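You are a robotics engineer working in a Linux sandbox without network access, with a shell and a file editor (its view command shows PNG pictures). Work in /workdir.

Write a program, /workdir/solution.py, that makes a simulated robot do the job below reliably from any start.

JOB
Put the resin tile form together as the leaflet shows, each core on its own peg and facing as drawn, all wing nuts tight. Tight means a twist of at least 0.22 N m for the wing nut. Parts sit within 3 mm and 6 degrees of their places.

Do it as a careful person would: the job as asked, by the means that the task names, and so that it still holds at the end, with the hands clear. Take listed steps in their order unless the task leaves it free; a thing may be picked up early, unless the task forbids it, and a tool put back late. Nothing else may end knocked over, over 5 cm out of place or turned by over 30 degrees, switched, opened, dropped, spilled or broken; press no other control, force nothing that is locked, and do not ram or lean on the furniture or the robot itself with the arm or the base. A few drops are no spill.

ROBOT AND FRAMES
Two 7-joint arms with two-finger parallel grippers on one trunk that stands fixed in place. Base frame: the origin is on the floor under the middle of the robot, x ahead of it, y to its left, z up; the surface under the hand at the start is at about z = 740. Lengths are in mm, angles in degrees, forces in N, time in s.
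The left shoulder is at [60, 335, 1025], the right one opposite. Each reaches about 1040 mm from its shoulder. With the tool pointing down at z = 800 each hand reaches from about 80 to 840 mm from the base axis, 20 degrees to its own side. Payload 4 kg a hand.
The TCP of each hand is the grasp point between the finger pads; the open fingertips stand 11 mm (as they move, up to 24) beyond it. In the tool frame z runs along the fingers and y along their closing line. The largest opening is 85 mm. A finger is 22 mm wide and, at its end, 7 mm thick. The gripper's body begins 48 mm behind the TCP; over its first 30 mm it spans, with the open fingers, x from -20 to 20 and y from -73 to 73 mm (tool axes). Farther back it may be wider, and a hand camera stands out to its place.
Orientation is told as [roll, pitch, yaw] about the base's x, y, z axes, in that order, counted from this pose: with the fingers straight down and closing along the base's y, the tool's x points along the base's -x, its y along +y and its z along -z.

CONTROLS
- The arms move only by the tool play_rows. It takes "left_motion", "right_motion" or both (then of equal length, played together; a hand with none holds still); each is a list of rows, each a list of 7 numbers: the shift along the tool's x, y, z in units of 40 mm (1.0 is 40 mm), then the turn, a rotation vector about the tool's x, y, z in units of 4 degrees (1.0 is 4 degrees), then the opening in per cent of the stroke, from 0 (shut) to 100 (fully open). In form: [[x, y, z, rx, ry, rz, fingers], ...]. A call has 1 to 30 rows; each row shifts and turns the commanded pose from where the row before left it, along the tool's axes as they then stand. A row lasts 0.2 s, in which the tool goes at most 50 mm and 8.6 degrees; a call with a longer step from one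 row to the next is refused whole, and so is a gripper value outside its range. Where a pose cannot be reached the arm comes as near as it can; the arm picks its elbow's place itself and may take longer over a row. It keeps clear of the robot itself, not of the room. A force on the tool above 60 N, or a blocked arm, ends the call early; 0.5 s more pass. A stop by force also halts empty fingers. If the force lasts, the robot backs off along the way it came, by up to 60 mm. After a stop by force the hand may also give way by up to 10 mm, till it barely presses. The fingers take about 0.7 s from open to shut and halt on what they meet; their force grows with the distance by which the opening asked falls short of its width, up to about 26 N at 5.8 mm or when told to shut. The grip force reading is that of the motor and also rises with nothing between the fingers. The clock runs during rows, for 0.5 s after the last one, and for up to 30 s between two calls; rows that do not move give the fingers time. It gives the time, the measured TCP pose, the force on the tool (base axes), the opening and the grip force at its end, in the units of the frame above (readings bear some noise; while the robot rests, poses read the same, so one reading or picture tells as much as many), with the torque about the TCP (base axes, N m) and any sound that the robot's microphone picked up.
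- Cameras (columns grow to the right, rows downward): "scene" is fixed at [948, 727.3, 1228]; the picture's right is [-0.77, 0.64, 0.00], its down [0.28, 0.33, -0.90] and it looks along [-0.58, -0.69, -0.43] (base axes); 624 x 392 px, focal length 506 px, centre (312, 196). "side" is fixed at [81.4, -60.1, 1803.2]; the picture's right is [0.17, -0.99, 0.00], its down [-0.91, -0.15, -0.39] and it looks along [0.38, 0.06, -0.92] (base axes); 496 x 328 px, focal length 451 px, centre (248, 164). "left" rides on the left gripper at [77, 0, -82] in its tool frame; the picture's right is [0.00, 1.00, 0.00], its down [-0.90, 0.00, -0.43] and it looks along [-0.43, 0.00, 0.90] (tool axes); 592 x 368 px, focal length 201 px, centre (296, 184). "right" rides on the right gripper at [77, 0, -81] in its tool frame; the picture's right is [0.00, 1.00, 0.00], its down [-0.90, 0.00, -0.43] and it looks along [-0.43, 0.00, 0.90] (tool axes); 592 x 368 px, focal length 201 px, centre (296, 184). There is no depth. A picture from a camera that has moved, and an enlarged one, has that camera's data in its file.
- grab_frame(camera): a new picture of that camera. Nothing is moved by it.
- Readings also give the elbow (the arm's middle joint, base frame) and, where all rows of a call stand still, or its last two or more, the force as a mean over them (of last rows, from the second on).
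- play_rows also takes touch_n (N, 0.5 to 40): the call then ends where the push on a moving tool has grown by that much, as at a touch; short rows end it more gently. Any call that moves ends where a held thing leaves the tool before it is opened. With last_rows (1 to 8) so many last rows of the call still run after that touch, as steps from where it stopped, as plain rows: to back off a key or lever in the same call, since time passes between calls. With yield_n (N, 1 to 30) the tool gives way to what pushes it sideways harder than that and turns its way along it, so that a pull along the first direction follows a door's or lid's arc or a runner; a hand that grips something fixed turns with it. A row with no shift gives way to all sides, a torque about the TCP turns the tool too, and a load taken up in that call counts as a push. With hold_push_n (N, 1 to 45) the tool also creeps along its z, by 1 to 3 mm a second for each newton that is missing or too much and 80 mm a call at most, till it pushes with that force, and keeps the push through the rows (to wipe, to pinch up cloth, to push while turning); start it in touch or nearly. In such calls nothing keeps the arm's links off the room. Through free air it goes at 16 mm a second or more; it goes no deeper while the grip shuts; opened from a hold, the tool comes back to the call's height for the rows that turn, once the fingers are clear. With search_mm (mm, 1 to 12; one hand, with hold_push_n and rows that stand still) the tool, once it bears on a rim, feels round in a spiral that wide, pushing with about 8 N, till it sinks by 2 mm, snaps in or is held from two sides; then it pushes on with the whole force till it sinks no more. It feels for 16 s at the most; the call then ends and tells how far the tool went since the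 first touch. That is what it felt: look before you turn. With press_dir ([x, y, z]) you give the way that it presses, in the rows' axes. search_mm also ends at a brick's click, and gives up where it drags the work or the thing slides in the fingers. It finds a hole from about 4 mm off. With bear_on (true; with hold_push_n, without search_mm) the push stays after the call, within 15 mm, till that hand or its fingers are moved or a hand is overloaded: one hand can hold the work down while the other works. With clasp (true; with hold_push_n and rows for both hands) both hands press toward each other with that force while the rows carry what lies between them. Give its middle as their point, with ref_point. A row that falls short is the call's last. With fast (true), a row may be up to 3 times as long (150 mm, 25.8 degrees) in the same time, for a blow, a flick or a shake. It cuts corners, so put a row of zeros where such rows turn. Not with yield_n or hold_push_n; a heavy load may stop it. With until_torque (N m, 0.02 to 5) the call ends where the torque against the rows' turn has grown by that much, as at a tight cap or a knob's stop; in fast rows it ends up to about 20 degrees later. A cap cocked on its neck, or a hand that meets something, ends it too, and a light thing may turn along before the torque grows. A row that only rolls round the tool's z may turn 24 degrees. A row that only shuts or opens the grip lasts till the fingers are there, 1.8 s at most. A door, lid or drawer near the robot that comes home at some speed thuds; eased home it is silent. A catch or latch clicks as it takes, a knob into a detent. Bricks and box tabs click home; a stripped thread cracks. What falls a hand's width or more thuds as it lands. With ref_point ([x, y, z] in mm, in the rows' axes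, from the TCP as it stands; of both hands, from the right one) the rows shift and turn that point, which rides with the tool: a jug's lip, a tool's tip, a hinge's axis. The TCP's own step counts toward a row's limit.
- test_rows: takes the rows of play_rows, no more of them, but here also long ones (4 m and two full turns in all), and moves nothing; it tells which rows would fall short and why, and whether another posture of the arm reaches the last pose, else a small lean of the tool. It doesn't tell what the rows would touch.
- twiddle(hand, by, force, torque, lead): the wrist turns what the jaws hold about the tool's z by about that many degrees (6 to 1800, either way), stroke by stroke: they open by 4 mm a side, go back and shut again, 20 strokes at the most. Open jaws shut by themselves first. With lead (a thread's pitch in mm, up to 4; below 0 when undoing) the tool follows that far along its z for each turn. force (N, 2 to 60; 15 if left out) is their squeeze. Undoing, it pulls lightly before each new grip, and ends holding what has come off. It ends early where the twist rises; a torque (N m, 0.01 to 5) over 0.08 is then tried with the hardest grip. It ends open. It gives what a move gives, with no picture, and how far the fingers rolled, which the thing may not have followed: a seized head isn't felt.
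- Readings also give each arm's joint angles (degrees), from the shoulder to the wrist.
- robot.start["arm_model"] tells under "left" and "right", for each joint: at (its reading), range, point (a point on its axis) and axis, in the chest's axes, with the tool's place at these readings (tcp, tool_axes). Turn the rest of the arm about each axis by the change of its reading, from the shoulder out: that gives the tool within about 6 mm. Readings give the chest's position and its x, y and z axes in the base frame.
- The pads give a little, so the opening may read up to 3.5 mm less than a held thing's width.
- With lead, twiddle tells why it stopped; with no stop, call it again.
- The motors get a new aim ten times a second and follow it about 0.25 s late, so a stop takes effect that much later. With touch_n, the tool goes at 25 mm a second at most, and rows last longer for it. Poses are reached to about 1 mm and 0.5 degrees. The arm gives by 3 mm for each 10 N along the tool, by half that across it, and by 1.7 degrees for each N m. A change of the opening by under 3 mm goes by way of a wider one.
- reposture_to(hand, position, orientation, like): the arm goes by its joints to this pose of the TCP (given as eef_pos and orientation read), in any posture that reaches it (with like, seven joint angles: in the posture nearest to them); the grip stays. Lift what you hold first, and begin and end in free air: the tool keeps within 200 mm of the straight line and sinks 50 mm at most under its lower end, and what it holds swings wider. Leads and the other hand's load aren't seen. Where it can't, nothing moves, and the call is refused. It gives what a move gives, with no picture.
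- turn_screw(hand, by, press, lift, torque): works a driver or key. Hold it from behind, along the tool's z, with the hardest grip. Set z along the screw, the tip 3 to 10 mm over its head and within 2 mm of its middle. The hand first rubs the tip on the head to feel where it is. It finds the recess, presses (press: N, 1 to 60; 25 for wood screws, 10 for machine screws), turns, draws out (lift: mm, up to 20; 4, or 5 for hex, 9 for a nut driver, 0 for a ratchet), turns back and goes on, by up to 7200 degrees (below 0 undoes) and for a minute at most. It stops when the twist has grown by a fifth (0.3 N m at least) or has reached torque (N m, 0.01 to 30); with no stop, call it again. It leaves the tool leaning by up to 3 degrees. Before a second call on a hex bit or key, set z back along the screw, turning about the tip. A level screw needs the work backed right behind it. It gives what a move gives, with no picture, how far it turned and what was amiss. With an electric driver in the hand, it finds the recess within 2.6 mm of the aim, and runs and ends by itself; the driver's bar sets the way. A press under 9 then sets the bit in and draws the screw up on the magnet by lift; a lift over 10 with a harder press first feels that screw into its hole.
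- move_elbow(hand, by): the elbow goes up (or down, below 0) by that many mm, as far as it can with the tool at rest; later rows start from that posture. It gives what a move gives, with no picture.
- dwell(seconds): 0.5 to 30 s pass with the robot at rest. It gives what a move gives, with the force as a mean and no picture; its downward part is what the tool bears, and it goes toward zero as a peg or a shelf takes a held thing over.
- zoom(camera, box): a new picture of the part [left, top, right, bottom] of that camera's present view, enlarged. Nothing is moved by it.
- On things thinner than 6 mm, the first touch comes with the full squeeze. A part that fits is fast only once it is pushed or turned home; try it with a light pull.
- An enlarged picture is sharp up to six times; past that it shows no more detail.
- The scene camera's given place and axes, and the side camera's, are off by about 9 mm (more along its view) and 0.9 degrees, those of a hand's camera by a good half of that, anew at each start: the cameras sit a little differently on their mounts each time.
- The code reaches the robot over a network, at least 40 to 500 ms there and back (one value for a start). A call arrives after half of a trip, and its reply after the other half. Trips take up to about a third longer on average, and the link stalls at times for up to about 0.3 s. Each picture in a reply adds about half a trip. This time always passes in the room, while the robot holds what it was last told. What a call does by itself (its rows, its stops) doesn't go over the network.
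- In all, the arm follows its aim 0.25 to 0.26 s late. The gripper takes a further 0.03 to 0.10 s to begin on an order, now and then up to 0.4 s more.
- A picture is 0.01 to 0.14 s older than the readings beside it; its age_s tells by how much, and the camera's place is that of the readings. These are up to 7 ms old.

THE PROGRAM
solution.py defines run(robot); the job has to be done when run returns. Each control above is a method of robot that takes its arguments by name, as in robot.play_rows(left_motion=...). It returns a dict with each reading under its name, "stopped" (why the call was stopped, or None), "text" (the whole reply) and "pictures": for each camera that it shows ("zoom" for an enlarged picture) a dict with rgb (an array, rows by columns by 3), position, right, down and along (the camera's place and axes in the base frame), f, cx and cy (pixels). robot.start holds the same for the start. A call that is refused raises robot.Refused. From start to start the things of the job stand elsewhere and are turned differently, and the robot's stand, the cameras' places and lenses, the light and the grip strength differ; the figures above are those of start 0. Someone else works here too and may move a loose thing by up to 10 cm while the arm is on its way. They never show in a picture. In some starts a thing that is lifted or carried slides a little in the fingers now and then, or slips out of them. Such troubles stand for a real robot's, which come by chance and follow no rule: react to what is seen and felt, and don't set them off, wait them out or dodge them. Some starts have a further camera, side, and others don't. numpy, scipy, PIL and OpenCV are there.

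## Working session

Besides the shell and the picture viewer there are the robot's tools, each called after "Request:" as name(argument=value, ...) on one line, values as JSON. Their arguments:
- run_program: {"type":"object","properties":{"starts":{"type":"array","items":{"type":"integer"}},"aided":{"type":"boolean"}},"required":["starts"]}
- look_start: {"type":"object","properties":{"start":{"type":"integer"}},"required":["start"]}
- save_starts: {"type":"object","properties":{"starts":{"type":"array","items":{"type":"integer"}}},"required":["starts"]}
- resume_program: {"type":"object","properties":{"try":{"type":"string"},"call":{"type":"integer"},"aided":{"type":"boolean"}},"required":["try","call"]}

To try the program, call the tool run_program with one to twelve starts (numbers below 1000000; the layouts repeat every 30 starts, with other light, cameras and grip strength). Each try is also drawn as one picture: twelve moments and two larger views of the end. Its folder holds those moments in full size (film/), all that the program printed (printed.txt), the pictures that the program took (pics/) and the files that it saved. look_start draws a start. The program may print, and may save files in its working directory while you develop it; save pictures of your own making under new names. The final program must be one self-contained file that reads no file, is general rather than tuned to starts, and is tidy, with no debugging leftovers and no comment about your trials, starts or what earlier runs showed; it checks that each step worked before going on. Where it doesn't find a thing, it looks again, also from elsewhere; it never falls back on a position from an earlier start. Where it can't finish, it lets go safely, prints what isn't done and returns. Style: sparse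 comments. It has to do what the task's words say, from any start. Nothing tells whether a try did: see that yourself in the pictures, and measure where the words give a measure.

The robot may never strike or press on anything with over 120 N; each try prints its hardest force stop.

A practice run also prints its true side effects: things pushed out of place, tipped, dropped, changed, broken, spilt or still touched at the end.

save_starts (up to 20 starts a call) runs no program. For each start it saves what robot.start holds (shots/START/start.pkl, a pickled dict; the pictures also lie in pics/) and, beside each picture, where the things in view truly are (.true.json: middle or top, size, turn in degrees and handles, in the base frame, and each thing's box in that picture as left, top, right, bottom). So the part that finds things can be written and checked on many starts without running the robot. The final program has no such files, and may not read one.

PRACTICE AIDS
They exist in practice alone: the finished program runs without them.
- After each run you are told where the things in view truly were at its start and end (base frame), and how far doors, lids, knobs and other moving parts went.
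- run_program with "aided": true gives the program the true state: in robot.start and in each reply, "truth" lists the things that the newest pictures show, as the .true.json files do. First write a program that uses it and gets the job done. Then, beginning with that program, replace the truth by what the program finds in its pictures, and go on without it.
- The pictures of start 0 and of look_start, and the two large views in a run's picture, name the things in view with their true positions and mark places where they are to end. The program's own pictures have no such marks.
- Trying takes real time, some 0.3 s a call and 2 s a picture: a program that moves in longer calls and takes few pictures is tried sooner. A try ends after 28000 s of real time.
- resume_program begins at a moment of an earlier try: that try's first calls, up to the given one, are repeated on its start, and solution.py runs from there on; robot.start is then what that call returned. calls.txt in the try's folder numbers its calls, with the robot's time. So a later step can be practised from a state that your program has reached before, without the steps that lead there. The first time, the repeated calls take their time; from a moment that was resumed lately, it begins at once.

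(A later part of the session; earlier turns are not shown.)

```bash
cd /workdir; cat src/e_planner.py
```

```text
# ---------------------------------------------------------------- planning

GAP = 2.5
Plan = collections.namedtuple('Plan', 'cost arm grasp width target choice slant', defaults=(None,) * 5 + (np.eye(4),))
NO_PLAN = Plan(np.inf)


class Obstacles:
    def __init__(self, solids):
        self.frames, self.halves = (np.array(column) for column in zip(*solids))

    @classmethod
    def of(cls, things):
        return cls([(thing.T @ solid.box, solid.half) for thing in things for solid in thing.shape.solids])

    def clearance(self, frames, boxes, cap):
        """For each frame, the least gap between the obstacles and boxes that ride in it."""
        boxes, gaps = np.broadcast_to(boxes, (len(frames), *boxes.shape[-3:])), np.full(len(frames), float(cap))
        for first in range(0, len(frames), 400):
            local = inverse(frames[first:first + 400])[:, None] @ self.frames
            middle, half = boxes[first:first + 400].mean(2), np.ptp(boxes[first:first + 400], axis=2) / 2
            spread = np.einsum('hmij,mj->hmi', np.abs(local[..., :3, :3]), self.halves)
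            offset = local[:, :, None, :3, 3] - middle[:, None]
            rough = (np.abs(offset) - spread[:, :, None] - half[:, None]).max(-1)
            h, m, b = np.nonzero(rough < cap)
            R = local[h, m, :3, :3]
            own = R.transpose(0, 2, 1)
            axes = np.concatenate([own] + [unit(np.cross(axis, own)) for axis in (X, Y, Z)], 1)
            gap = (np.abs(axes @ offset[h, m, b, :, None]) - np.abs(axes) @ half[h, b, :, None]
                   - np.abs(axes @ R) @ self.halves[m, :, None])[..., 0]
            np.minimum.at(gaps, first + h, np.maximum(rough[h, m, b], gap.max(1)))
        return gaps

    def gripper_clearance(self, tools, widths, gap=GAP, cap=3):
        kinds, kind = np.unique(np.broadcast_to(widths, len(tools)), return_inverse=True)
        boxes = np.array([gripper_boxes(width, gap) for width in kinds]).reshape(-1, 9, 2, 3)
        return self.clearance(tools, boxes[kind], cap)

    def room(self, shape, poses):
        """How much free space there is around a shape that lies at these poses."""
        level = pose(poses[:, :3, 3], turn(swing(poses[:, :3, :3] @ poses[0, 2, :3], Z)) @ poses[:, :3, :3])
        sideways = 1 - np.abs(poses[0, 2, :3]).round()
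        room = np.zeros(len(poses))
        for margin in (1, 6, 12, 20, 30, 45, 65):
            box = shape.bounds + np.outer([-1, 1], (margin + 3) * sideways - 3)
            room[self.clearance(level, box[None], 1) > 0] = margin
        return room


@functools.lru_cache
def grasps(shape):
    """Tool poses in the shape's frame, the widths held, and a cost for how insecure each is."""
    found = []
    for pinch in shape.pinches:
        steps = [np.linspace(-h, h, 2 * int(np.ceil(h / 2)) + 1) for h in pinch.half]
        patch = np.array(list(itertools.product(*steps)))
        first = X if abs(pinch.axis @ Z) > 0.9 else Z
        for pitch, side in itertools.product(range(0, 360, 10), (1, -1)):
            z, y = turn(pinch.axis * pitch) @ first, side * pinch.axis
            R = np.column_stack([np.cross(y, z), y, z])
            for aside, depth in itertools.product((0, 4, -4, 8, -8), (2.5, 3.5, 5, 6.5, 8, 10, 12, 16, 21)):
                q = (patch @ R)[:, ::2] - [aside, 0]
                q = q[np.abs(q[:, 0]) < 10.5]
                if not len(q):
                    continue
                tip = q[:, 1].min() + depth
                q = q[q[:, 1] < tip]
                bite = np.minimum(tip - q[:, 1], 11 - np.abs(q[:, 0])).max()
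                cost = pinch.penalty + 6 / bite + 4 / np.sqrt(1 + q.var(0).sum()) + abs(aside) / 10
                for offset in pinch.offsets:
                    p = pinch.middle + offset * X + R @ [aside, 0, tip - fingertip(pinch.width)]
                    found.append((pose(p, R), pinch.width, cost + abs(offset) * shape.radius / 5000))
    poses, widths, costs = (np.array(column) for column in zip(*found))
    body = np.array([gripper_boxes(width)[4:] for width in widths])
    clear = Obstacles.of([Thing(shape, np.eye(4))]).clearance(poses, body, 4) >= 4
    return poses[clear], widths[clear], costs[clear]


def with_twins(shape, poses, *columns):
    twins = pose(R=shape.symmetries[::1 + len(shape.symmetries) // 20])
    return (twins[:, None] @ poses).reshape(-1, 4, 4), *(np.tile(column, len(twins)) for column in columns)


def rests_of(shape):
    """Every rotation at which the shape lies still, one for each upward direction, and how far from right it is."""
    rests = (shape.rests[:, None] @ shape.symmetries).reshape(-1, 3, 3)
    rests = rests[np.unique(rests[:, 2].round(2) + 0.0, axis=0, return_index=True)[1]]
    return rests, angle(rests[:, None, 2], shape.symmetries[:, 2]).min(1)


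def nearest_rest(shape, T):
    """The pose turned into the nearest rest, and how far from right that rest is."""
    rests, wrong = rests_of(shape)
    k = angle(rests[:, 2], T[2, :3]).argmin()
    return pose(T[:3, 3], turn(swing(T[:3, :3] @ rests[k, 2], Z)) @ T[:3, :3]), wrong[k]


def tilt_cost(tools, limit=62):
    tilt = angle(tools[..., :3, 2], -Z)
    return np.where(tilt > limit, np.inf, (tilt / 30) ** 2)


class Planner:
    """Chooses how to take one thing and where to bring it."""

    def __init__(self, thing, others, board, arms, shunned):
        self.thing, self.shape, self.board, self.arms, self.shunned = thing, thing.shape, board, arms, shunned
        self.obstacles = Obstacles.of(others)

    def snugness(self, tools, widths):
        gap = self.obstacles.gripper_clearance(tools, widths)
        cost = np.where(gap < 0.3, np.inf, 0.5 * (3 - gap))
        for tool in self.shunned:
            distance, turned = apart(tools, tool)
            cost += 3 * ((distance < 15) & (turned < 25))
        return cost

    def picks(self, arm, slant):
        """The grasps that can take the thing where it lies, the best first."""
        poses, widths, costs = with_twins(self.shape, *grasps(self.shape))
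        tools = self.thing.T @ poses @ slant
        costs = costs + tilt_cost(tools) + arm.reach(tools)
        open_ = np.flatnonzero(np.isfinite(costs))
        costs[open_] += self.snugness(tools[open_], widths[open_])
        order = np.argsort(costs)[:np.isfinite(costs).sum()]
        return poses[order], widths[order], costs[order]

    def best(self, arm, picks, targets, bound=np.inf):
        """The cheapest pair of a grasp and a target; targets gives poses and their costs for some grasps."""
        plan = Plan(bound)
        for first in range(0, len(picks[0]), 60):
            poses, widths, costs = (column[first:first + 60] for column in picks)
            if costs[0] >= plan.cost:
                break
            places, extra = targets(poses)
            costs = costs[:, None] + extra
            i, k = np.nonzero(costs < plan.cost)
            tools = places[i, k] @ poses[i]
            costs = costs[i, k] + arm.reach(tools)
            order = np.argsort(costs)[:min(800, (costs < plan.cost).sum())]
            if len(order):
                costs = costs[order] + self.snugness(tools[order], widths[i[order]])
                i, k = i[order[costs.argmin()]], k[order[costs.argmin()]]
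                if costs.min() < plan.cost:
                    plan = Plan(costs.min(), arm, poses[i], widths[i], places[i, k], k)
        return plan if plan.arm else NO_PLAN

    def goal_targets(self, goals):
        limit = 9 if self.shape is NUT else 36

        def targets(poses):
            places = np.broadcast_to(goals, (len(poses), *goals.shape))
            return places, 2 * tilt_cost(places @ poses[:, None], limit)
        return targets

    def spots(self):
        """Free places on the mat that both hands reach: poses without their height, and costs."""
        grid = np.array(list(itertools.product(range(-140, 120, 20), range(-260, 261, 20), [MAT])), float)
        points = apply(self.board, grid)
        hovering = pose(points[:, None] + 30 * Z, tool_turn(ORIGIN, np.arange(0, 360, 45)))
        reach = sum(np.minimum(arm.strain(hovering).min(1), 3) for arm in self.arms)
        found = []
        for yaw in range(0, 360, 30):
            R = self.board[:3, :3] @ turn(yaw * Z)
            poses = pose(points - self.shape.bounds[0, 2] * Z, R)
            footprint = grid[:, None] + self.shape.corners @ turn(yaw * Z).T
            on_mat = ((footprint[..., :2] > BOARD.bounds[0, :2] + 20) & (footprint[..., :2] < BOARD.bounds[1, :2] - 20))
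            room = self.obstacles.room(self.shape, poses) * on_mat.all((1, 2))
            costs = np.where(room < 12, np.inf, reach + 40 / np.maximum(room, 1) + np.abs(grid[:, 1]) / 300)
            for _ in range(3):
                k = costs.argmin()
                found.append((pose(points[k], R), costs[k]))
                costs[np.linalg.norm(points - points[k], axis=1) < 90] = np.inf
        return [np.array(column) for column in zip(*found)]

    def righting(self, places):
        """The cost of gripping the thing at these places aslant from its top end, as it takes to stand it up."""
        top = unit(places[..., :3, 2] * [1, 1, 0] + 1e-3 * X)
        z, y = -unit(Z + 1.1 * top), np.cross(Z, top)
        tools = pose(places[..., :3, 3] - 35 * z, np.stack([np.cross(y, z), y, z], -1)).reshape(-1, 4, 4)
        costs = np.min([arm.reach(tools @ pose(R=R)) for arm in self.arms for R in spins(Z, 2)], 0)
        return np.minimum(costs + self.snugness(tools, 40), 10).reshape(places.shape[:-2])

    def rest_targets(self):
        """Targets on the mat; those that leave the thing nearer to the right way up cost less."""
        spots, spot_costs = self.spots
        rests, wrong = rests_of(self.shape)
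        later = spot_costs + self.righting(spots @ pose(10 * Z, rests[:, None])) * (wrong[:, None] > 10)
        ways = np.array(list(itertools.product((0, 0.5, 1), (0.5, 4, 10))))
        leans, drops = ways[:, 0] * self.shape.topples, ways[:, 1]

        def targets(poses):
            axes = np.einsum('rij,nj->nri', rests, poses[:, :3, 2])
            tilts = angle(axes, -Z)
            ranks = wrong + tilts / 3 + 1000 * (tilts > 60 + self.shape.topples)
            r = ranks.argmin(1)
            back = unit(np.cross(axes[np.arange(len(r)), r], -Z))
            R = turn(back[:, None] * leans[:, None]) @ rests[r, None]
            places = pose((drops - (R[..., 2, :] @ self.shape.corners.T).min(-1))[..., None] * Z, R)
            costs = wrong[r, None] / 6 + tilt_cost(places @ poses[:, None]) + 1.5 * ways[:, 0] ** 2 + drops / 3
            return ((spots[:, None] @ places[:, None]).reshape(len(r), -1, 4, 4),
                    (later[r, :, None] + costs[:, None]).reshape(len(r), -1))
        return targets

    def onward(self, arm, targets):
        """The best target for the thing as the arm holds it now."""
        return self.best(arm, (arm.grasp[None], np.array([arm.span]), np.zeros(1)), targets)

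    def plan(self, goals):
        """Straight to a goal if that goes well, else to a better place on the mat.

        Where the fingers cannot be set square to the thing they are slanted; it comes square as they shut.
        """
        detour = 4 + 3 * self.thing.moves
        for roll in (0, 8, -8, 16, -16):
            slant = pose(20 * Z, turn(roll * X)) @ pose(-20 * Z)
            picks = {arm: self.picks(arm, slant) for arm in self.arms}
            plan = min((self.best(arm, picks[arm], self.goal_targets(goals)) for arm in self.arms), key=lambda p: p.cost)
            if plan.cost > 4 + detour and any(len(costs) for _, _, costs in picks.values()):
                targets = self.rest_targets()
                relay = min((self.best(arm, picks[arm], targets, plan.cost - detour) for arm in self.arms), key=lambda p: p.cost)
                plan = relay._replace(choice=None) if relay.arm else plan
            if plan.arm:
                return plan._replace(slant=slant)
        return NO_PLAN

    def meetings(self, giver, taker):
        """Poses for the giving hand, each with the other hand's grasp; the best first."""
        poses, widths, costs = grasps(self.shape)
        upright = np.isfinite(tilt_cost(poses, 35))
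        poses, widths, costs = with_twins(self.shape, poses[upright], widths[upright], (costs + tilt_cost(poses))[upright])
        hand = Obstacles([(giver.grasp @ pose(box.mean(0)), np.ptp(box, axis=0) / 2) for box in giver.boxes])
        gaps = hand.gripper_clearance(poses, widths, 8, 25)
        costs = np.where(gaps < 8, np.inf, costs + (25 - gaps) / 8)
        k = np.argsort(costs)[:12]
        leans = np.array([lean * heading(way) for lean in (25, 45, 60) for way in range(0, 360, 30)])
        turns = tool_turn(leans[:, None], np.arange(0, 360, 15)).reshape(-1, 3, 3) @ giver.grasp[:3, :3].T
        places = pose(np.array([[[430, 0, 980]], [[500, 0, 960]]]), turns).reshape(-1, 4, 4)
        costs = costs[k]
        for arm, tools in ((giver, places[:, None] @ giver.grasp), (taker, places[:, None] @ poses[k])):
            costs = costs + arm.strain(tools) + tilt_cost(tools, 70) + 6 * (1 + arm.side * tools[..., 1, 2])
        for tool in self.shunned:
            costs += 3 * (apart(places @ giver.grasp, tool)[1] < 25)[:, None]
        for i in np.argsort(costs.min(1))[:20]:
            j = k[costs[i].argmin()]
            if costs[i].min() < np.inf and self.obstacles.gripper_clearance((places[i] @ poses[j])[None], 85, cap=30)[0] >= 30:
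                yield places[i] @ giver.grasp, Plan(costs[i].min(), taker, poses[j], widths[j])

    def slide(self):
        """Where to press on the thing, and by what to slide it."""
        T, box, plan = self.thing.T, self.shape.bounds[None], NO_PLAN
        shifts = np.array([length * heading(way) for length in (12, 30, 60, 110) for way in range(0, 360, 10)])
        start = self.obstacles.clearance(shifted(T, 2 * Z)[None], box, 1)[0]
        least = np.min([self.obstacles.clearance(shifted(T, part * shifts + 2 * Z), box, 1) for part in (0.15, 0.4, 0.7, 1)], 0)
        room = self.obstacles.room(self.shape, shifted(nearest_rest(self.shape, T)[0], shifts + Z))
        ends = self.thing.centre + shifts
        far = np.min([np.linalg.norm((ends - arm.shoulder)[:, :2], axis=1) for arm in self.arms], 0)
        x, y, _ = apply(inverse(self.board), ends).T
        costs = (60 / (room + 2) + np.maximum(far - 680, 0) / 20 + np.linalg.norm(shifts, axis=1) / 60 + np.abs(y) / 200
                 + 100 * (least < min(start, 0) - 0.5) + 100 * (x < BOARD.bounds[0, 0]))
        shift = shifts[costs.argmin()]
        top = np.append(self.thing.centre[:2], self.thing.corners[:, 2].max())
        leans = np.array([ORIGIN] + [lean * heading(way) for lean in (15, 30) for way in range(0, 360, 45)])
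        tools = (pose(top, tool_turn(leans[:, None], np.arange(0, 360, 15))) @ pose(-fingertip(0) * Z)).reshape(-1, 4, 4)
        tools = shifted(tools, np.outer(11 * np.abs(tools[:, 2, 0]) + 7.5 * np.abs(tools[:, 2, 1]), Z))
        gaps = np.minimum(*(self.obstacles.gripper_clearance(shifted(tools, by), 0, 0, 6) for by in (-2 * Z, shift)))
        for arm in self.arms:
            costs = arm.reach(tools) + arm.reach(shifted(tools, shift)) + 4 * tilt_cost(tools) + (6 - gaps) / 2
            if costs.min() < plan.cost:
                plan = Plan(costs.min(), arm, inverse(T) @ tools[costs.argmin()])
        return plan, shift
```

```bash
cd /workdir; grep -vE "elbow|resync|travel|candidate|settle|unreach" runs/014_start22/log.txt | sed -n '/=====/,$p' | cut -c1-190 | head -70
```

```text
136 ===== wing nut [36.00 117.00 53.00] 0
174   locate wing nut 14 (0.77/175 0.82/197 0.71/155 0.42/47 0.39/34 0.14/-59)
174 located wing nut [354.4 -57.5 745.9]v[5 59]85 0.77 moved (0.93 0.82) true[-0.4 -0.5 0.1]y-95t122 #4
174 plan left 14.31 None grasp [0.0 21.3 -3.0]^[90.0 0.0]90.0 33.60 tool [346.1 -56.8 765.7]v[-3 -31]-5
188 last look 0.80 (0.02 0.19) true[-0.4 -0.5 0.1]y-95t122 #5
194 gripped 34.10 33.60 [-2.5 1.0 0.4]^[-0.0 0.1]-0.0 F[-1.0 0.2 0.4]T[0.01 0.05 -0.04]
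203 in hand 34.10 0.78 [-0.5 0.1 -0.4][-0.1 0.1 0.1] | slid 0.79 [-0.9 0.1 0.1][-0.1 1.7 0.1] true[0.2 0.9 -0.0]y-34t36 #6
203 put down [-140.0 -140.0 0.7]^[31.2 -18.0]-30.0 [432.7 -172.9 778.4]v[-47 27]60 8.50
211   stop call 120 stopped in row 11 (left hand): the force on the tool changed by as much as was asked; the commanded pose now lies on the row's line, as far along as the tool got
211 lowered True lag [-1.9 -0.0 1.1]^[-0.1 -0.0]-0.2 at [0.0 -0.2 -1.0]^[-0.0 -0.2]0.0 F[0.3 1.1 0.9]T[-0.03 0.01 -0.01]
214 ===== wing nut [36.00 117.00 53.00] 1
220   locate wing nut 14 (0.80/184 0.54/84 0.54/79 0.52/79 0.26/-12 0.27/-13)
220 located wing nut [424.4 -186.0 763.9]^[0.0 0.0]-35.5 0.80 moved (3.77 5.48) true[-1.4 -0.0 0.1]y-36t0 #7
220 plan left 2.23 8 grasp [-0.0 -0.0 18.8]v[0 -0]-90 33.60 tool [424.4 -186.0 782.7]v[0 0]-125
229 last look 0.77 (0.13 0.11) true[-1.3 -0.1 0.1]y-36t0 #8
234 gripped 33.90 33.60 [1.9 3.2 -2.7]^[-0.2 -0.2]-0.1 F[0.0 0.2 1.6]T[0.02 0.02 -0.01]
242 in hand 33.90 0.77 [-1.0 0.2 -0.4][-0.1 -0.1 0.1] | slid 0.78 [-1.8 0.2 0.7][-0.1 -0.2 0.1] true[-2.6 1.0 0.1]y-90t2 #9
242 goal 0 0.00 [601.4 67.5 843.7]v[0 0]-180
249   stop call 141 stopped in row 10 (left hand): the force on the tool changed by as much as was asked; the commanded pose now lies on the row's line, as far along as the tool got
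249 lowered True lag [1.0 -0.8 0.3]^[0.3 -0.0]0.1 at [-0.3 -0.6 6.2]^[-0.1 0.3]0.1 F[-0.1 0.5 0.7]T[0.03 -0.01 -0.01]
252 thread [-0.6 -0.4 6.0]^[0.3 0.1]-89.8 F[-1.7 -0.2 3.5]T[0.04 0.04 0.00] None
255 confirm 0.88 [-0.9 0.6 6.0]^[0.3 0.1]-90.2 true[-1.1 -0.3 0.3]y-180t0 #10
267 stroke 0 147.10 14.20 [-0.5 0.3 17.0]v[-0 -0]-0 F[0.0 0.2 -1.0]T[0.04 -0.01 -0.04] [367.00 224.00 1292.00]
278 stroke 1 161.80 14.20 [-0.2 -0.4 16.5]v[-0 -0]-0 F[0.0 -0.6 -0.6]T[-0.02 -0.01 -0.02] [334.00 158.00 1297.00]
289 stroke 2 169.80 14.70 [-0.1 0.4 17.9]v[0 0]-0 F[-0.7 -0.6 0.7]T[0.00 0.04 0.01] [318.00 124.00 1283.00]
299 stroke 3 170.40 14.40 [0.2 0.5 18.9]v[0 0]-0 F[-2.2 -1.1 0.6]T[0.04 -0.02 0.03] [320.00 120.00 1281.00]
310 stroke 4 171.60 14.50 [-0.1 -0.1 18.9]v[-0 -0]-0 F[0.1 -1.0 -1.5]T[0.01 -0.02 0.00] [316.00 115.00 1284.00]
322 stroke 5 170.80 14.70 [-0.2 0.5 17.5]v[0 0]-0 F[-2.0 2.0 -0.4]T[-0.07 -0.03 0.03] [317.00 118.00 1281.00]
332 stroke 6 173.50 14.30 [-0.3 -0.2 18.3]v[0 -0]-0 F[0.6 1.2 -0.2]T[-0.01 0.07 -0.02] [312.00 105.00 1278.00]
343 stroke 7 171.90 14.40 [-1.1 0.4 20.0]v[0 -0]-1 F[-2.0 0.2 3.3]T[-0.03 0.02 0.02] [316.00 114.00 1284.00]
354 stroke 8 170.70 14.30 [-0.1 -0.7 18.1]v[0 -0]-1 F[0.0 1.0 -0.9]T[0.06 0.04 -0.03] [317.00 123.00 1281.00]
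365 stroke 9 175.70 14.20 [0.0 -0.1 19.2]v[0 0]-1 F[-4.2 1.3 3.5]T[0.03 0.02 0.05] [310.00 96.00 1272.00]
376 stroke 10 174.00 14.20 [0.0 -1.2 17.1]v[0 -0]-1 F[1.5 2.3 -0.6]T[0.06 -0.11 0.05] [312.00 106.00 1275.00]
385   stop call 194 stopped in row 8 (left hand): the torque grew by the amount asked; the commanded pose is now the measured one
385  slow 76.70 107.30 14.20 -0.01 F[-0.5 0.4 0.2]T[-0.03 0.05 -0.15]
387  slow 83.00 100.10 14.20 -0.01 F[0.3 -0.9 0.0]T[0.02 -0.03 0.19]
389  slow 90.60 92.30 14.20 -0.01 F[-0.7 -0.4 -0.2]T[0.04 -0.02 0.26]
391  slow 98.10 84.20 14.70 -0.01 F[-0.5 -0.9 2.8]T[-0.02 -0.02 0.18]
392  slow 105.80 75.90 14.70 -0.01 F[-3.2 0.6 3.5]T[0.02 -0.02 0.10]
394  slow 112.30 68.40 15.40 -0.01 F[-0.6 -1.4 1.0]T[0.04 -0.05 0.24]
396   stop call 200 stopped in row 5 (left hand): the torque grew by the amount asked; the commanded pose is now the measured one
396  slow 116.30 63.70 15.40 -0.01 F[-0.5 0.6 -0.9]T[-0.01 0.03 0.11]
398   stop call 201 stopped in row 2 (left hand): the torque grew by the amount asked; the commanded pose is now the measured one
398  slow 116.50 63.40 15.40 -0.01 F[-0.1 0.7 0.2]T[0.04 0.04 0.12]
399   stop call 202 stopped in row 2 (left hand): the torque grew by the amount asked; the commanded pose is now the measured one
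399  slow 116.50 63.20 14.60 -0.01 F[0.0 0.1 -0.3]T[0.02 -0.04 0.05]
400   stop call 203 stopped in row 2 (left hand): the torque grew by the amount asked; the commanded pose is now the measured one
400  slow 116.50 63.10 14.60 -0.01 F[0.3 0.7 -0.2]T[-0.01 0.03 0.05]
401   stop call 204 stopped in row 2 (left hand): the torque grew by the amount asked; the commanded pose is now the measured one
401  slow 116.70 62.80 14.60 -0.01 F[0.7 0.1 0.1]T[-0.02 -0.01 0.07]
402   stop call 205 stopped in row 2 (left hand): the torque grew by the amount asked; the commanded pose is now the measured one
402  slow 116.80 62.60 14.60 -0.01 F[3.4 0.6 -0.5]T[0.01 -0.01 0.06]
403   stop call 206 stopped in row 3 (left hand): the torque grew by the amount asked; the commanded pose is now the measured one
403 stroke 11 116.80 14.60 [0.4 -0.3 17.2]v[0 1]62 F[0.0 -0.7 0.8]T[-0.02 -0.08 0.11] [305.00 76.00 1254.00]
410   stop call 210 stopped in row 2 (left hand): the torque grew by the amount asked; the commanded pose is now the measured one
410  slow -52.40 -116.90 15.00 0.00 F[1.5 0.2 -0.5]T[0.02 0.02 0.30]
412   stop call 211 stopped in row 2 (left hand): the torque grew by the amount asked; the commanded pose is now the measured one
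412  slow -51.60 -117.80 15.00 0.00 F[0.5 -0.3 -0.1]T[-0.01 -0.03 0.15]
413   stop call 212 stopped in row 2 (left hand): the torque grew by the amount asked; the commanded pose is now the measured one
413  slow -51.70 -117.70 15.00 0.00 F[-0.2 0.0 -0.1]T[0.01 -0.02 0.16]
414   stop call 213 stopped in row 2 (left hand): the torque grew by the amount asked; the commanded pose is now the measured one
414  slow -51.80 -117.80 15.00 0.00 F[0.0 0.2 -0.2]T[0.02 -0.03 0.15]
415   stop call 214 stopped in row 2 (left hand): the torque grew by the amount asked; the commanded pose is now the measured one
415  slow -51.80 -117.80 15.00 0.00 F[0.4 -0.5 0.2]T[0.02 0.00 0.20]
416   stop call 215 stopped in row 2 (left hand): the torque grew by the amount asked; the commanded pose is now the measured one
416  slow -52.00 -117.70 15.00 0.00 F[0.0 -0.6 0.2]T[0.03 -0.02 0.18]
417   stop call 216 stopped in row 2 (left hand): the torque grew by the amount asked; the commanded pose is now the measured one
417  slow -51.90 -117.70 15.00 0.00 F[-0.7 -0.9 -0.3]T[-0.02 0.00 0.12]
418   stop call 217 stopped in row 2 (left hand): the torque grew by the amount asked; the commanded pose is now the measured one
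418  slow -51.90 -117.80 15.00 0.00 F[0.3 -0.3 -0.4]T[0.02 0.00 0.12]
```

```bash
cd /workdir; grep -E " slow| nut (True|False)|stroke (1[1-9]|2)|hub missed" runs/014_start22/log.txt | sed -n '14,200p' | cut -c1-110 | awk '{print $1,$2,$3,$4,$5,$NF}' | tr '\n' ';' | cut -c1-3000; echo; for s in 2 4 8 10 11 12 15 19 28 29; do echo "== $s"; grep -E " slow| nut (True|False)|hub missed" runs/014_start$s/log.txt | awk '{ if ($2=="slow") printf "%s/%s ", $4, $NF; else print $0}' | cut -c1-900; done
```

```text
403 stroke 11 116.80 14.60 1254.00];410 slow -52.40 -116.90 15.00 0.30];412 slow -51.60 -117.80 15.00 0.15];413 slow -51.70 -117.70 15.00 0.16];414 slow -51.80 -117.80 15.00 0.15];415 slow -51.80 -117.80 15.00 0.20];416 slow -52.00 -117.70 15.00 0.18];417 slow -51.90 -117.70 15.00 0.12];418 slow -51.90 -117.80 15.00 0.12];419 slow -52.10 -117.70 15.00 0.14];420 slow -52.10 -117.70 15.00 0.09];421 slow -52.10 -117.80 15.00 0.14];422 slow -52.30 -117.70 15.00 0.15];423 stroke 12 -52.30 15.00 1184.00];428 slow -52.80 -117.40 14.70 0.32];429 slow -52.60 -117.70 14.70 0.12];430 slow -52.50 -117.80 14.70 0.12];431 slow -52.50 -117.90 14.70 0.10];432 slow -52.60 -117.70 14.70 0.11];433 slow -52.60 -117.80 14.70 0.15];434 slow -52.60 -117.90 14.70 0.14];435 slow -52.70 -117.80 14.70 0.10];436 slow -52.70 -117.80 14.70 0.16];437 slow -52.70 -117.90 14.70 0.16];438 slow -52.80 -117.90 14.70 0.17];439 slow -52.90 -117.80 14.70 0.11];440 stroke 13 -52.90 14.70 1197.00];445 slow -54.00 -117.20 14.90 0.44];445 stroke 14 -54.00 14.90 1194.00;464 nut True [0.6 1.1 -0.1]-90.4;599 stroke 2 90.00 14.30 1301.00];696 slow -0.80 -162.80 14.50 -0.18];697 slow 6.20 -170.00 14.50 0.18];700 slow 13.70 -177.90 14.50 0.28];702 slow 21.40 174.00 14.70 0.17];703 slow 29.40 165.80 14.70 0.10];706 slow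 36.30 158.10 15.40 0.24];707 slow 39.80 154.50 15.40 0.12];708 slow 39.80 154.10 15.40 0.08];710 slow 39.90 153.80 15.40 0.07];711 slow 40.10 153.40 15.40 0.18];712 slow 40.20 153.10 15.40 0.10];713 slow 40.40 152.90 15.40 0.06];714 stroke 11 40.60 15.40 1218.00];719 slow 40.20 153.20 14.80 0.29];720 slow 40.90 152.70 14.80 0.14];721 slow 40.80 152.80 14.80 0.14];722 slow 40.80 152.80 14.80 0.15];723 slow 40.70 152.70 14.80 0.21];724 slow 40.70 152.70 14.80 0.10];725 slow 40.50 152.80 14.80 0.10];726 slow 40.50 152.80 14.80 0.18];727 slow 40.50 152.70 14.80 0.13];728 slow 40.20 152.90 14.80 0.08];729 slow 40.10 152.90 14.80 0.06];730 slow 40.10 152.80 14.80 0.17];731 stroke 12 40.10 14.80 1232.00];736 slow 39.00 153.80 14.90 0.30];737 slow 39.80 152.80 14.90 -0.02];738 slow 39.90 152.60 14.90 0.19];739 slow 39.90 152.50 14.90 0.10];740 slow 39.80 152.40 14.90 0.12];741 slow 39.70 152.50 14.90 0.17];742 slow 39.60 152.40 14.90 0.18];744 slow 39.60 152.40 14.90 0.20];745 slow 39.50 152.40 14.90 0.16];746 slow 39.20 152.50 14.90 0.11];747 slow 39.20 152.40 14.90 0.13];748 slow 39.20 152.40 14.90 0.17];749 stroke 13 39.10 14.90 1241.00];754 slow 38.40 152.70 14.70 0.15];755 slow 38.50 152.50 14.70 0.12];756 slow 38.40 152.40 14.70 0.12];757 slow 38.20 152.50 14.70 0.13];758 slow 38.10 152.50 14.70 0.12];759 slow 38.10 152.40 14.70 0.14];760 slow 38.00 152.50 14.70 0.08];761 slow 37.90 152.40 14.70 0.11];762 slow 37.80 152.50 14.70 0.13];763 slow 37.80 152.40 14.70 0.15];764 slow 37.70 152.30 14.70 0.13];765 slow 37.70 152.30 14.70 0.15];766 stroke 14 37.60 14.70 1254.00];770 slow 36.60 153.00 15.00 0.44];770 stroke 15 36.60 15.00 1258.00];791 nut True [1.5 0.1 0.3]179.7;

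== 2
74.50/-0.18] 67.60/0.18] 59.60/0.20] 51.60/0.15] 43.60/0.24] 35.90/0.26] 32.50/0.08] 32.10/0.12] 31.80/0.08] 31.60/0.09] 31.50/0.07] 31.30/0.15] -147.70/0.36] 513 nut True [0.3 -0.2 0.6]^[-0.3 -0.0]-122.0
== 4
17.70/-0.18] 10.20/0.16] 2.00/0.25] -178.30/-0.12] 174.50/0.26] 166.30/0.16] 158.10/0.24] 153.60/0.02] 153.30/0.05] 153.00/0.11] 152.90/0.11] 152.90/0.11] 152.80/0.15] 152.90/0.10] 152.80/0.13] 153.10/0.08] 152.90/0.10] 152.90/0.14] 152.80/0.10] 152.80/0.16] 152.80/0.22] 152.90/0.13] 152.80/0.17] 152.80/0.12] 152.80/0.13] 152.70/0.12] 152.80/0.11] 153.10/0.32] 153.00/0.05] 152.90/0.14] 153.00/0.09] 152.90/0.16] 152.80/0.14] 152.90/0.14] 152.80/0.13] 152.90/0.13] 152.80/0.10] 152.90/0.11] 152.80/0.19] 153.00/0.30] 152.90/-0.04] 152.60/0.02] 152.40/0.07] 152.30/0.12] 152.20/0.12] 152.30/0.11] 152.30/0.12] 152.20/0.17] 152.20/0.15] 152.30/0.07] 152.20/0.13] 152.70/0.20] 152.60/0.29] 152.80/0.17] 152.90/0.11] 152.90/0.13] 152.80/0.11] 152.90/0.04] 153.00/0.06] 153.00/0.07] 152.90/0.16] 152.80/0.16] 152.80/0.11] 153.40/0.33] 153.00/0.09] 152.90/0.13] 152.80/0.16] 152.80/0.18] 152.90/0.12] 152
== 8
-163.80/-0.11] -171.60/0.13] -179.60/0.08] 172.60/0.04] 164.60/0.18] 156.90/0.25] 152.80/0.10] 152.60/0.09] 152.40/0.14] 152.30/0.16] 152.20/0.24] 152.50/0.15] 152.50/0.38] 411 nut True [-0.5 0.1 0.4]^[-0.0 -0.1]179.7
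-43.50/0.03] -51.20/0.05] -59.10/0.04] -67.10/0.07] -75.10/0.09] -83.00/0.08] -91.00/0.11] -98.80/0.07] -107.20/0.06] -114.80/0.09] -123.00/0.09] -130.90/0.09] 105.80/-0.02] 97.80/0.08] 89.90/0.06] 81.90/0.09] 74.10/0.06] 66.20/0.08] 58.29/0.06] 49.90/0.08] 41.90/0.06] 141.40/-0.03] 133.70/0.05] 125.60/0.05] 117.70/0.09] 109.90/0.09] 101.80/0.10] 93.80/0.09] 85.60/0.08] 77.50/0.10] 69.90/0.07] 62.00/0.12] 53.80/0.10] 131.70/0.01] 124.00/0.04] 116.00/0.07] 107.90/0.05] 100.30/0.08] 92.10/0.07] 84.10/0.07] 75.90/0.04] 68.20/0.07] 60.20/0.06] 113.60/0.00] 105.80/0.07] 97.90/0.05] 89.70/0.06] 81.70/0.05] 74.19/0.05] 66.09/0.09] 57.69/0.06] 114.30/-0.10] 106.70/0.16] 98.70/0.19] 90.80/0.11] 83.10/0.20] 75.10/0.29] 67.50/0.39] 761 nut True [1.5 0.8 -0.2]^[0.3 0.5]91.5
== 10
74.60/-0.18] 67.10/0.20] 59.30/0.12] 51.30/0.07] 43.20/0.22] 35.50/0.24] 30.40/0.18] 30.40/0.15] 30.20/0.14] 30.20/0.22] 30.30/0.16] 30.30/0.14] -149.70/0.35] 689 nut True [-1.1 0.6 0.0]^[-0.1 -0.0]-123.0
-73.60/-0.05] -81.10/0.16] -89.20/0.14] -97.30/0.06] -104.80/0.20] -112.80/0.28] -116.90/0.18] -117.00/0.17] -117.00/0.16] -117.10/0.18] -117.10/0.17] -117.00/0.10] -117.10/0.40] 917 nut True [-1.0 0.1 0.7]^[-0.0 0.3]-90.2
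== 11
-75.10/-0.15] -82.40/0.17] -90.40/0.09] -98.60/0.06] -106.00/0.23] -113.90/0.28] -117.40/0.14] -117.40/0.13] -117.60/0.15] -117.60/0.15] -118.10/0.27] -118.00/0.21] -117.40/0.33] 772 nut True [-0.2 -0.1 -0.0]^[0.1 0.1]-89.7
== 12
-136.70/-0.05] -144.20/0.04] -152.10/0.10] -160.00/0.08] -168.00/0.12] -176.10/0.11] 176.20/0.12] 168.30/0.13] 160.00/0.08] 152.40/0.09] 144.20/0.07] 136.20/0.09] 54.00/0.00] 46.20/0.08] 38.20/0.10] 30.50/0.07] 22.60/0.08] 14.70/0.08] 6.50/0.11] -1.40/0.08] -9.40/0.10] -17.50/0.12] -25.40/0.11] 31.30/-0.06] 23.40/0.03] 15.50/0.02] 7.50/0.02] -0.50/0.03] -8.50/0.03] -16.40/0.07] 17.80/-0.15] 10.30/0.20] 2.60/0.29] -5.50/0.25] 173.10/-0.07] 165.70/0.20] 157.90/0.30] 153.60/-0.02] 153.20/0.05] 153.00/0.11] 152.80/0.12] 152.70/0.15] 152.70/0.15] 152.60/0.14] 152.60/0.18] 152.70/0.13] 152.90/0.21] 152.90/0.19] 152.90/0.21] 152.90/0.22] 153.00/0.13] 153.00/0.11] 152.90/0.16] 153.00/0.11] 153.00/0.12] 152.90/0.18] 152.90/0.18] 153.00/0.13] 153.40/0.21] 153.30/0.09] 153.10/0.12] 152.90/0.13] 152.80/0.11] 152.80/0.11] 152.70/0.12] 152.70/0.19] 152.80/0.15] 152.80/0.13] 152.80/0.06] 152.70/0.11] 1
== 15
-163.10/-0.17] -170.40/0.21] -178.20/0.21] 173.70/0.14] 165.50/0.06] 157.80/0.27] 153.60/0.03] 153.30/0.09] 153.10/0.13] 153.00/0.19] 153.10/0.15] 153.10/0.14] 152.60/0.07] 152.30/0.14] 152.20/0.13] 152.30/0.14] 152.30/0.12] 152.40/0.08] 152.20/0.11] 152.30/0.12] 152.20/0.19] 152.10/0.21] 152.20/0.17] 152.10/0.18] 152.40/0.21] 152.30/0.17] 152.40/0.12] 152.30/0.16] 152.30/0.18] 152.30/0.16] 152.20/0.17] 152.20/0.22] 152.20/0.15] 152.20/0.23] 152.20/0.22] 152.20/0.23] 152.60/0.35] 605 nut True [1.7 -0.9 0.3]^[-0.0 0.0]179.2
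== 19
52.60/-0.04] 44.80/0.11] 37.00/0.04] -152.20/-0.08] -159.60/0.29] -167.80/0.33] 689 nut True [-0.4 -0.3 0.3]^[-0.6 0.1]-141.8
== 28
152.90/0.01] 144.80/0.06] 136.90/0.05] 128.80/0.07] 120.80/0.07] 112.90/0.05] 105.10/0.08] 96.90/0.03] 89.10/0.07] 81.20/0.08] 73.10/0.07] 65.20/0.07] 137.60/-0.01] 129.70/0.05] 121.90/0.05] 113.70/0.08] 106.00/0.07] 97.70/0.10] 89.80/0.11] 81.80/0.09] 73.70/0.01] 66.20/0.05] 58.00/0.09] 147.90/-0.02] 140.00/0.07] 132.00/0.02] 123.90/0.05] 116.00/0.10] 107.90/0.07] 100.00/0.06] 92.10/0.13] 84.10/0.14] 76.20/0.08] 68.20/0.05] 168.80/-0.04] 160.80/0.07] 152.80/0.04] 145.00/0.08] 137.00/0.03] 129.30/0.09] 121.00/0.12] 113.00/0.13] 105.20/0.16] 96.90/0.11] 89.00/0.14] 81.00/0.10] 169.10/0.05] 161.20/0.05] 153.30/0.06] 145.30/0.04] 137.40/0.11] 129.30/0.09] 121.10/0.09] 113.10/0.14] 105.20/0.11] 97.30/0.06] 89.40/0.09] 81.30/0.09] 148.41/-0.02] 140.50/0.06] 132.30/0.01] 124.60/0.02] 116.50/0.09] 108.70/0.11] 100.70/0.07] 92.50/0.12] 84.80/0.11] 76.60/0.06] 68.70/0.12] 111.40/-0.10] 103.90/0.1
-164.20/-0.12] -171.50/0.12] -179.40/0.13] 172.00/0.10] 164.60/0.19] 156.50/0.28] 153.00/0.10] 152.90/0.10] 152.70/0.17] 152.60/0.21] 152.60/0.23] 152.50/0.17] -27.70/0.30] -28.10/0.19] -28.00/0.16] -28.10/0.17] -28.00/0.15] -28.00/0.14] -28.10/0.22] -28.20/0.17] -28.10/0.15] -28.20/0.20] -28.10/0.19] -28.00/0.18] -27.30/0.33] -27.70/0.14] -27.70/0.13] -27.80/0.19] -27.80/0.20] -27.70/0.20] -27.70/0.17] -27.80/0.20] -27.70/0.15] -27.80/0.17] -27.80/0.20] -27.70/0.08] -27.80/0.22] -27.70/0.16] -27.80/0.18] -27.70/0.17] -27.80/0.17] -27.70/0.15] -27.80/0.18] -27.70/0.18] -27.70/0.12] -27.70/0.10] -27.90/0.12] -27.90/0.20] -27.30/0.31] -27.80/0.11] -27.90/0.19] -27.90/0.14] -27.90/0.14] -27.90/0.13] -28.00/0.18] -28.00/0.11] -28.10/0.14] -28.00/0.12] -28.10/0.19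] -28.00/0.15] -27.60/0.34] 1013 nut True [0.4 1.0 -0.2]^[-0.3 0.0]-1.1
== 29
137.00/-0.15] 129.80/0.16] 121.80/0.11] 113.80/0.07] 105.70/0.18] 97.80/0.26] 93.60/0.13] 93.50/0.11] 93.40/0.11] 93.40/0.15] 93.30/0.17] 93.10/0.17] -86.80/0.25] -86.70/0.13] -86.90/0.11] -87.00/0.20] -87.10/0.18] -87.20/0.19] -87.10/0.18] -87.10/0.17] -87.20/0.24] -87.10/0.18] -87.10/0.16] -87.20/0.19] -87.80/0.39] 526 nut True [0.2 0.3 -0.2]^[-0.3 -0.3]-61.1
```

```bash
cd /workdir; cat src/b_shapes.py
```

```text
# ---------------------------------------------------------------- shapes

def circle(radius, x=0.0, y=0.0, sides=24):
    return np.array([radius * heading(a)[:2] + [x, y] for a in np.arange(sides) * 360 / sides])


def rectangle(length, width, x=0.0, y=0.0):
    return np.array([[1, 1], [-1, 1], [-1, -1], [1, -1]]) * [length / 2, width / 2] + [x, y]


def lifted(outline, z):
    return np.column_stack([outline, np.full(len(outline), float(z))])


def spins(axis, count):
    return [turn(axis * 360 * k / count) for k in range(count)]


class Prism:
    """An outline, anticlockwise, drawn out along z, with holes or prints on its ends and a bevelled top."""

    def __init__(self, outline, low, high, top_marks=(), bottom_marks=(), bevel=0.0, worth=(0.5, 1, 1), frame=np.eye(4)):
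        self.top, self.bottom, self.marks = lifted(outline, high), lifted(outline, low), (top_marks, bottom_marks)
        self.bevel, self.worth, self.frame = bevel, np.array(worth), frame
        local = np.vstack([self.top, self.bottom])
        self.corners = apply(frame, local)
        self.planes = np.unique(ConvexHull(self.corners).equations.round(6), axis=0)
        self.box = frame @ pose((local.min(0) + local.max(0)) / 2)
        self.half = np.ptp(local, axis=0) / 2

    def depth(self, points):
        """How far the points lie outside its hull; below zero inside."""
        return (points @ self.planes[:, :3].T + self.planes[:, 3]).max(-1)

    def edges(self):
        """Two ends, two face normals, and what the edge counts with both faces, the first or the second in sight."""
        def rim(loop, first, second, worth):
            return zip(loop, np.roll(loop, -1, 0), *np.broadcast_arrays(first, second, worth, loop)[:3])

        def outward(loop):
            return unit(np.cross(np.roll(loop, -1, 0) - loop, Z))

        sides, shoulder = outward(self.top), self.top - self.bevel * Z
        before, sharp, smooth = np.roll(sides, 1, 0), self.worth, self.worth * [0, 1, 1]
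        yield from rim(self.bottom, -Z, sides, sharp)
        if self.bevel:
            inset = self.bevel * (sides + before) / (1 + (sides * before).sum(1, keepdims=True))
            yield from rim(self.top - inset, Z, unit(sides + Z), sharp)
            yield from rim(shoulder, unit(sides + Z), sides, smooth)
        else:
            yield from rim(self.top, Z, sides, sharp)
        for marks, end, cap in zip(self.marks, (self.top, self.bottom), (Z, -Z)):
            for mark in marks:
                loop = lifted(mark, end[0, 2])
                yield from rim(loop, cap, -outward(loop), (2, 2, 0))
        for a, b, first, second in zip(self.bottom, shoulder, before, sides):
            bulging = sharp if angle(first, second) > 35 and not self.bevel else smooth
            yield a, b, first, second, bulging if np.cross(first, second)[2] > 0 else (0.3, 0, 0)


Pinch = collections.namedtuple('Pinch', 'axis width middle half offsets penalty', defaults=((0,), 0))


class Shape:
    """prisms give the edges, solids the convex pieces, rests the ways it can lie (the right one first).

    A pinch is a pair of faces to hold it by; topples is the lean from which it still falls into a rest.
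    keys counts the turns that look alike although the hidden square socket differs.
    """

    def __init__(self, name, prisms, solids=None, colour=None, symmetries=(np.eye(3),), rests=(np.eye(3),),
                 pinches=(), topples=0, keys=1):
        self.name, self.prisms, self.solids, self.colour = name, prisms, solids or prisms, colour
        self.symmetries, self.rests = np.array(symmetries), np.array(rests)
        self.pinches, self.topples, self.keys = pinches, topples, keys
        corners = np.vstack([solid.corners for solid in self.solids])
        self.corners = corners[ConvexHull(corners).vertices]
        self.radius, self.bounds = np.linalg.norm(corners, axis=1).max(), np.array([corners.min(0), corners.max(0)])
        self.spacing = 1.2 + self.radius / 30
        body = self.solids[0].corners
        self.inside = 0.6 * body[::1 + len(body) // 17] + 0.4 * body.mean(0)

    def edges(self):
        """Samples of the edges: point, direction, two face normals, worth."""
        samples = []
        for prism in self.prisms:
            R = prism.frame[:3, :3]
            for a, b, first, second, worth in prism.edges():
                length = np.linalg.norm(b - a)
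                count = int(length / self.spacing) + 1
                samples += [(apply(prism.frame, a + (b - a) * (k + 0.5) / count), R @ unit(b - a), R @ first,
                             R @ second, np.multiply(worth, length / count)) for k in range(count)]
        edges = np.array(samples)
        for solid in self.solids if len(self.prisms) > 1 else ():
            edges = edges[solid.depth(edges[:, 0]) > -0.5]
        return edges

    def sketch(self):
        """Fewer samples that stand for all of them."""
        count = int(np.clip(2 * self.radius, 100, 200))
        worth = self.edges[:, 4].sum(1) * np.sqrt(1.001 - (self.edges[:, 2] * self.edges[:, 3]).sum(1))
        chosen = np.searchsorted(np.cumsum(worth), (np.arange(count) + 0.5) * worth.sum() / count)
        sketch = self.edges[chosen]
        sketch[:, 4] *= worth.sum() / count / worth[chosen, None]
        return sketch


class Thing:
    def __init__(self, shape, T, score=0.0, evidence=0.0):
        self.shape, self.T, self.score, self.evidence = shape, T, score, evidence
        self.views, self.tried, self.moves, self.misses = [], set(), 0, 0

    def adopt(self, found):
        """Takes over a measured pose, keeping track of which of its like sides is which."""
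        twins = found.T @ pose(R=self.shape.symmetries)
        self.T, self.score = twins[apart(twins, self.T)[1].argmin()], found.score

    def offset(self, T):
        """How far it is from this pose, in distance and angle, like sides taken as the same."""
        distances, angles = apart(T @ pose(R=self.shape.symmetries), self.T)
        return distances[0], 0.0 if self.shape is ROUND and angles.min() < 9 else angles.min()

    @property
    def toppled(self):
        return angle(self.shape.symmetries[:, 2], self.T[2, :3]).min() > 50

    @property
    def centre(self):
        return self.T[:3, 3]

    @property
    def corners(self):
        return apply(self.T, self.shape.corners)


def block(x, y, z):
    return Prism(rectangle(x[1] - x[0], y[1] - y[0], np.mean(x), np.mean(y)), *z)


FLIPS = [np.eye(3), turn(180 * X), turn(180 * Y), turn(180 * Z)]
PEGS = (75, 25, -25, -75)
GROOVES = (100, 50, 0, -50, -100)
STUDS = [(x, y) for y in (117, -117) for x in (36, -36)]
TABLE, MAT, TABLE_FRONT = -30, -15, -218
STUD_TOP, NUT_SEAT, THREAD = 57, 53, 1.0

stripes = [rectangle(8.4, 70.4, -52, y) for y in (75.1, -75.1)]
PLATE = Shape('base plate',
              [Prism(rectangle(119.4, 279.4), MAT, 0, stripes, worth=(0, 0.15, 0.15))]
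              + [Prism(rectangle(7.8, 7.8, 0, y), 0, 18, bevel=1.15, worth=(3, 1, 1)) for y in PEGS]
              + [Prism(circle(2.8, x, y, 16), 0, STUD_TOP, bevel=0.7, worth=(4, 1, 1)) for x, y in STUDS],
              colour='grey')

BOARD = Shape('board', [block((-180, 140), (-420, 420), (TABLE, MAT)), block((33, 117), (-387, -191), (MAT, -7)),
                        block((-126, 86), (288, 342), (MAT, -8))]
              + [block(x, (-105, 105), (MAT, -7)) for x in ((-71.5, -61.5), (61.5, 71.5))]
              + [block((-45, 45), y, (MAT, -7)) for y in ((-151.5, -141.5), (141.5, 151.5))])

TABLETOP = Shape('table', [block((-900, 900), (-1500, 1500), (TABLE - 200, TABLE))])

PLAN, PLAN_SCALE = np.array([133.8, -104.7, 0]), 0.434
prints = [rectangle(121, 51.8, *PLAN[:2])] + [rectangle(*size, 0, -11.7) for size in ((401, 88), (134, 263), (401, 263))]
LEAFLET = Shape('leaflet', [Prism(rectangle(420, 301.5), -4, 0, prints, worth=(1, 1, 0))], rests=[turn(60 * X)])

liner_holes = [rectangle(9.7, 9.7, x) for x in PEGS]
LINER = Shape('liner', [Prism(rectangle(212, 54), -3.7, 3.7, liner_holes, liner_holes)], colour='pink',
              symmetries=FLIPS, pinches=[Pinch(Y, 54, ORIGIN, (20, 0, 4), (0, 40))], topples=30)

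wall_holes = [circle(3.6, x) for x in (117, -117)]
wall_outline = [(-129.9, 8), (-129.9, -8), (129.9, -8), (129.9, 8)] + [
    (x + dx, y) for x in GROOVES for dx, y in ((3.7, 8), (3.7, 3), (-3.7, 3), (-3.7, 8))]
WALL = Shape('wall', [Prism(wall_outline, -16.6, 16.6, wall_holes, wall_holes)], colour='grey',
             symmetries=spins(Y, 2), rests=[np.eye(3), turn(90 * X), turn(-90 * X)], topples=12,
             pinches=[Pinch(Y, 16, ORIGIN, (20, 0, 17), (0, 25, -25, 50, -50, 75, -75)),
                      Pinch(Z, 34, ORIGIN, (20, 8, 0), (0, 40, -40, 80, -80))])

DIVIDER = Shape('divider', [Prism(rectangle(63.8, 5.9), -12.8, 12.8)], colour='grey', symmetries=FLIPS,
                rests=[np.eye(3), turn(90 * X)], topples=0,
                pinches=[Pinch(Y, 6, ORIGIN, (16, 0, 13), (0, 16)), Pinch(X, 64, ORIGIN, (0, 3, 13)),
                         Pinch(Z, 26, ORIGIN, (12, 3, 0), (0, 20))])

bar_holes = [circle(4.05, x) for x in (36, -36)]
bar_outline = [3 * heading(90 * k + a)[:2] + c for k, c in enumerate(rectangle(93.6, 15.6)) for a in (0, 30, 60, 90)]
BAR = Shape('clamp bar', [Prism(bar_outline, -4.85, 4.85, bar_holes, bar_holes)], symmetries=FLIPS,
            rests=[np.eye(3), turn(90 * X)], topples=40,
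            pinches=[Pinch(Y, 22, ORIGIN, (13, 0, 5), (0, 18, -18, 35, -35)),
                     Pinch(Z, 10, ORIGIN, (13, 11, 0), (0, 35, -35))])

wing = [(5.8, 0.6), (6.9, -5.7), (15.1, -2), (16.6, 3.1), (16.8, 6.6), (15.6, 8.5), (12.1, 8.9), (8.6, 7.9)]
NUT = Shape('wing nut',
            [Prism(circle(7.5), -9, -1, [], [circle(3.3)]),
             Prism(circle(5.5, sides=12), -2, 0, [circle(3.3)], worth=(0, 0.3, 0.3))]
            + [Prism(wing, -1.65, 1.65, frame=pose(R=R @ turn(90 * X))) for R in spins(Z, 2)],
            symmetries=spins(Z, 2), rests=[np.eye(3), turn(121 * X)], topples=36,
            pinches=[Pinch(Y, 15, -5 * Z, (0, 0, 4)), Pinch(X, 33.6, 5 * Z, (0, 1.5, 2.5))])


def core(colour, outline, sides, lies, pinches, solids=None):
    prisms = [Prism(outline, -19.8, 19.8, bottom_marks=[rectangle(9.2, 9.2)])]
    rests = [np.eye(3)] + [turn(90 * Y) @ turn(Z * a) for a in lies] + [turn(180 * X)]
    pinches = pinches + [Pinch(Z, 40, ORIGIN, (7, 7, 0))]
    return Shape(f'{colour} core', prisms, solids, colour, spins(Z, sides), rests, pinches, 8, sides // np.gcd(sides, 4))


triangle = [R[:2, :2] @ (14.65, y) for R in spins(Z, 3) for y in (-1.75, 1.75)]
cross = [R[:2, :2] @ p for R in spins(Z, 4) for p in ((13.8, -6.8), (13.8, 6.8), (6.8, 6.8))]
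TRIANGLE = core('red', triangle, 3, [60, 180, 300],
                [Pinch(X, 23.5, 2.9 * X, (0, 1.7, 20)), Pinch(Y, 27.1, -5.8 * X, (0, 0, 20), penalty=2)])
ROUND = core('green', circle(13), 24, [0, 30, 60], [Pinch(Y, 26, ORIGIN, (0, 0, 20))])
DIAMOND = core('yellow', circle(15.4, sides=4), 4, [45], [Pinch(heading(45), 22, ORIGIN, (8, 8, 20))],
               [Prism(rectangle(21.8, 21.8), -19.8, 19.8, frame=pose(R=turn(45 * Z)))])
CROSS = core('blue', cross, 4, [0, 45],
             [Pinch(Y, 27.6, ORIGIN, (6.8, 0, 20)), Pinch(heading(45), 29.1, ORIGIN, (0, 0, 20), penalty=1)],
             [Prism(rectangle(*size), -19.8, 19.8) for size in ((27.6, 13.6), (13.6, 27.6))])
CORES = [TRIANGLE, ROUND, DIAMOND, CROSS]


def fingertip(width):
    """How far the fingertips stand beyond the TCP at this opening."""
    return np.sqrt(57.15 ** 2 - (width / 2 - 5.2) ** 2) - 32.7


def gripper_boxes(width, gap=0.0):
    """Low and high corners in the tool frame, the four of the fingers first; gap opens each finger further."""
    tip, inner, outer = fingertip(width), width / 2, width / 2 + gap
    finger = np.array([[(-11, inner, tip - 38), (11, outer + 7.5, tip)],
                       [(-7.5, inner, tip - 46), (7.5, outer + 14.3, tip - 6.5)]])
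    links = max(outer + 34, 68)
    return np.vstack([finger, np.sort(finger * [1, -1, 1], axis=1),
                      [[(-21, -links, -98), (21, links, fingertip(2 * outer) - 42)],
                       [(-56, -20, -123), (0, 20, -81)], [(60, -28, -120), (101, 28, -78)],
                       [(-42, -46, -168), (81, 46, -100)], [(-49, -49, -360), (49, 49, -160)]]])


@functools.lru_cache
def fingers(width):
    return Shape('fingers', [block(*box.T) for box in gripper_boxes(width)[:4]])
```

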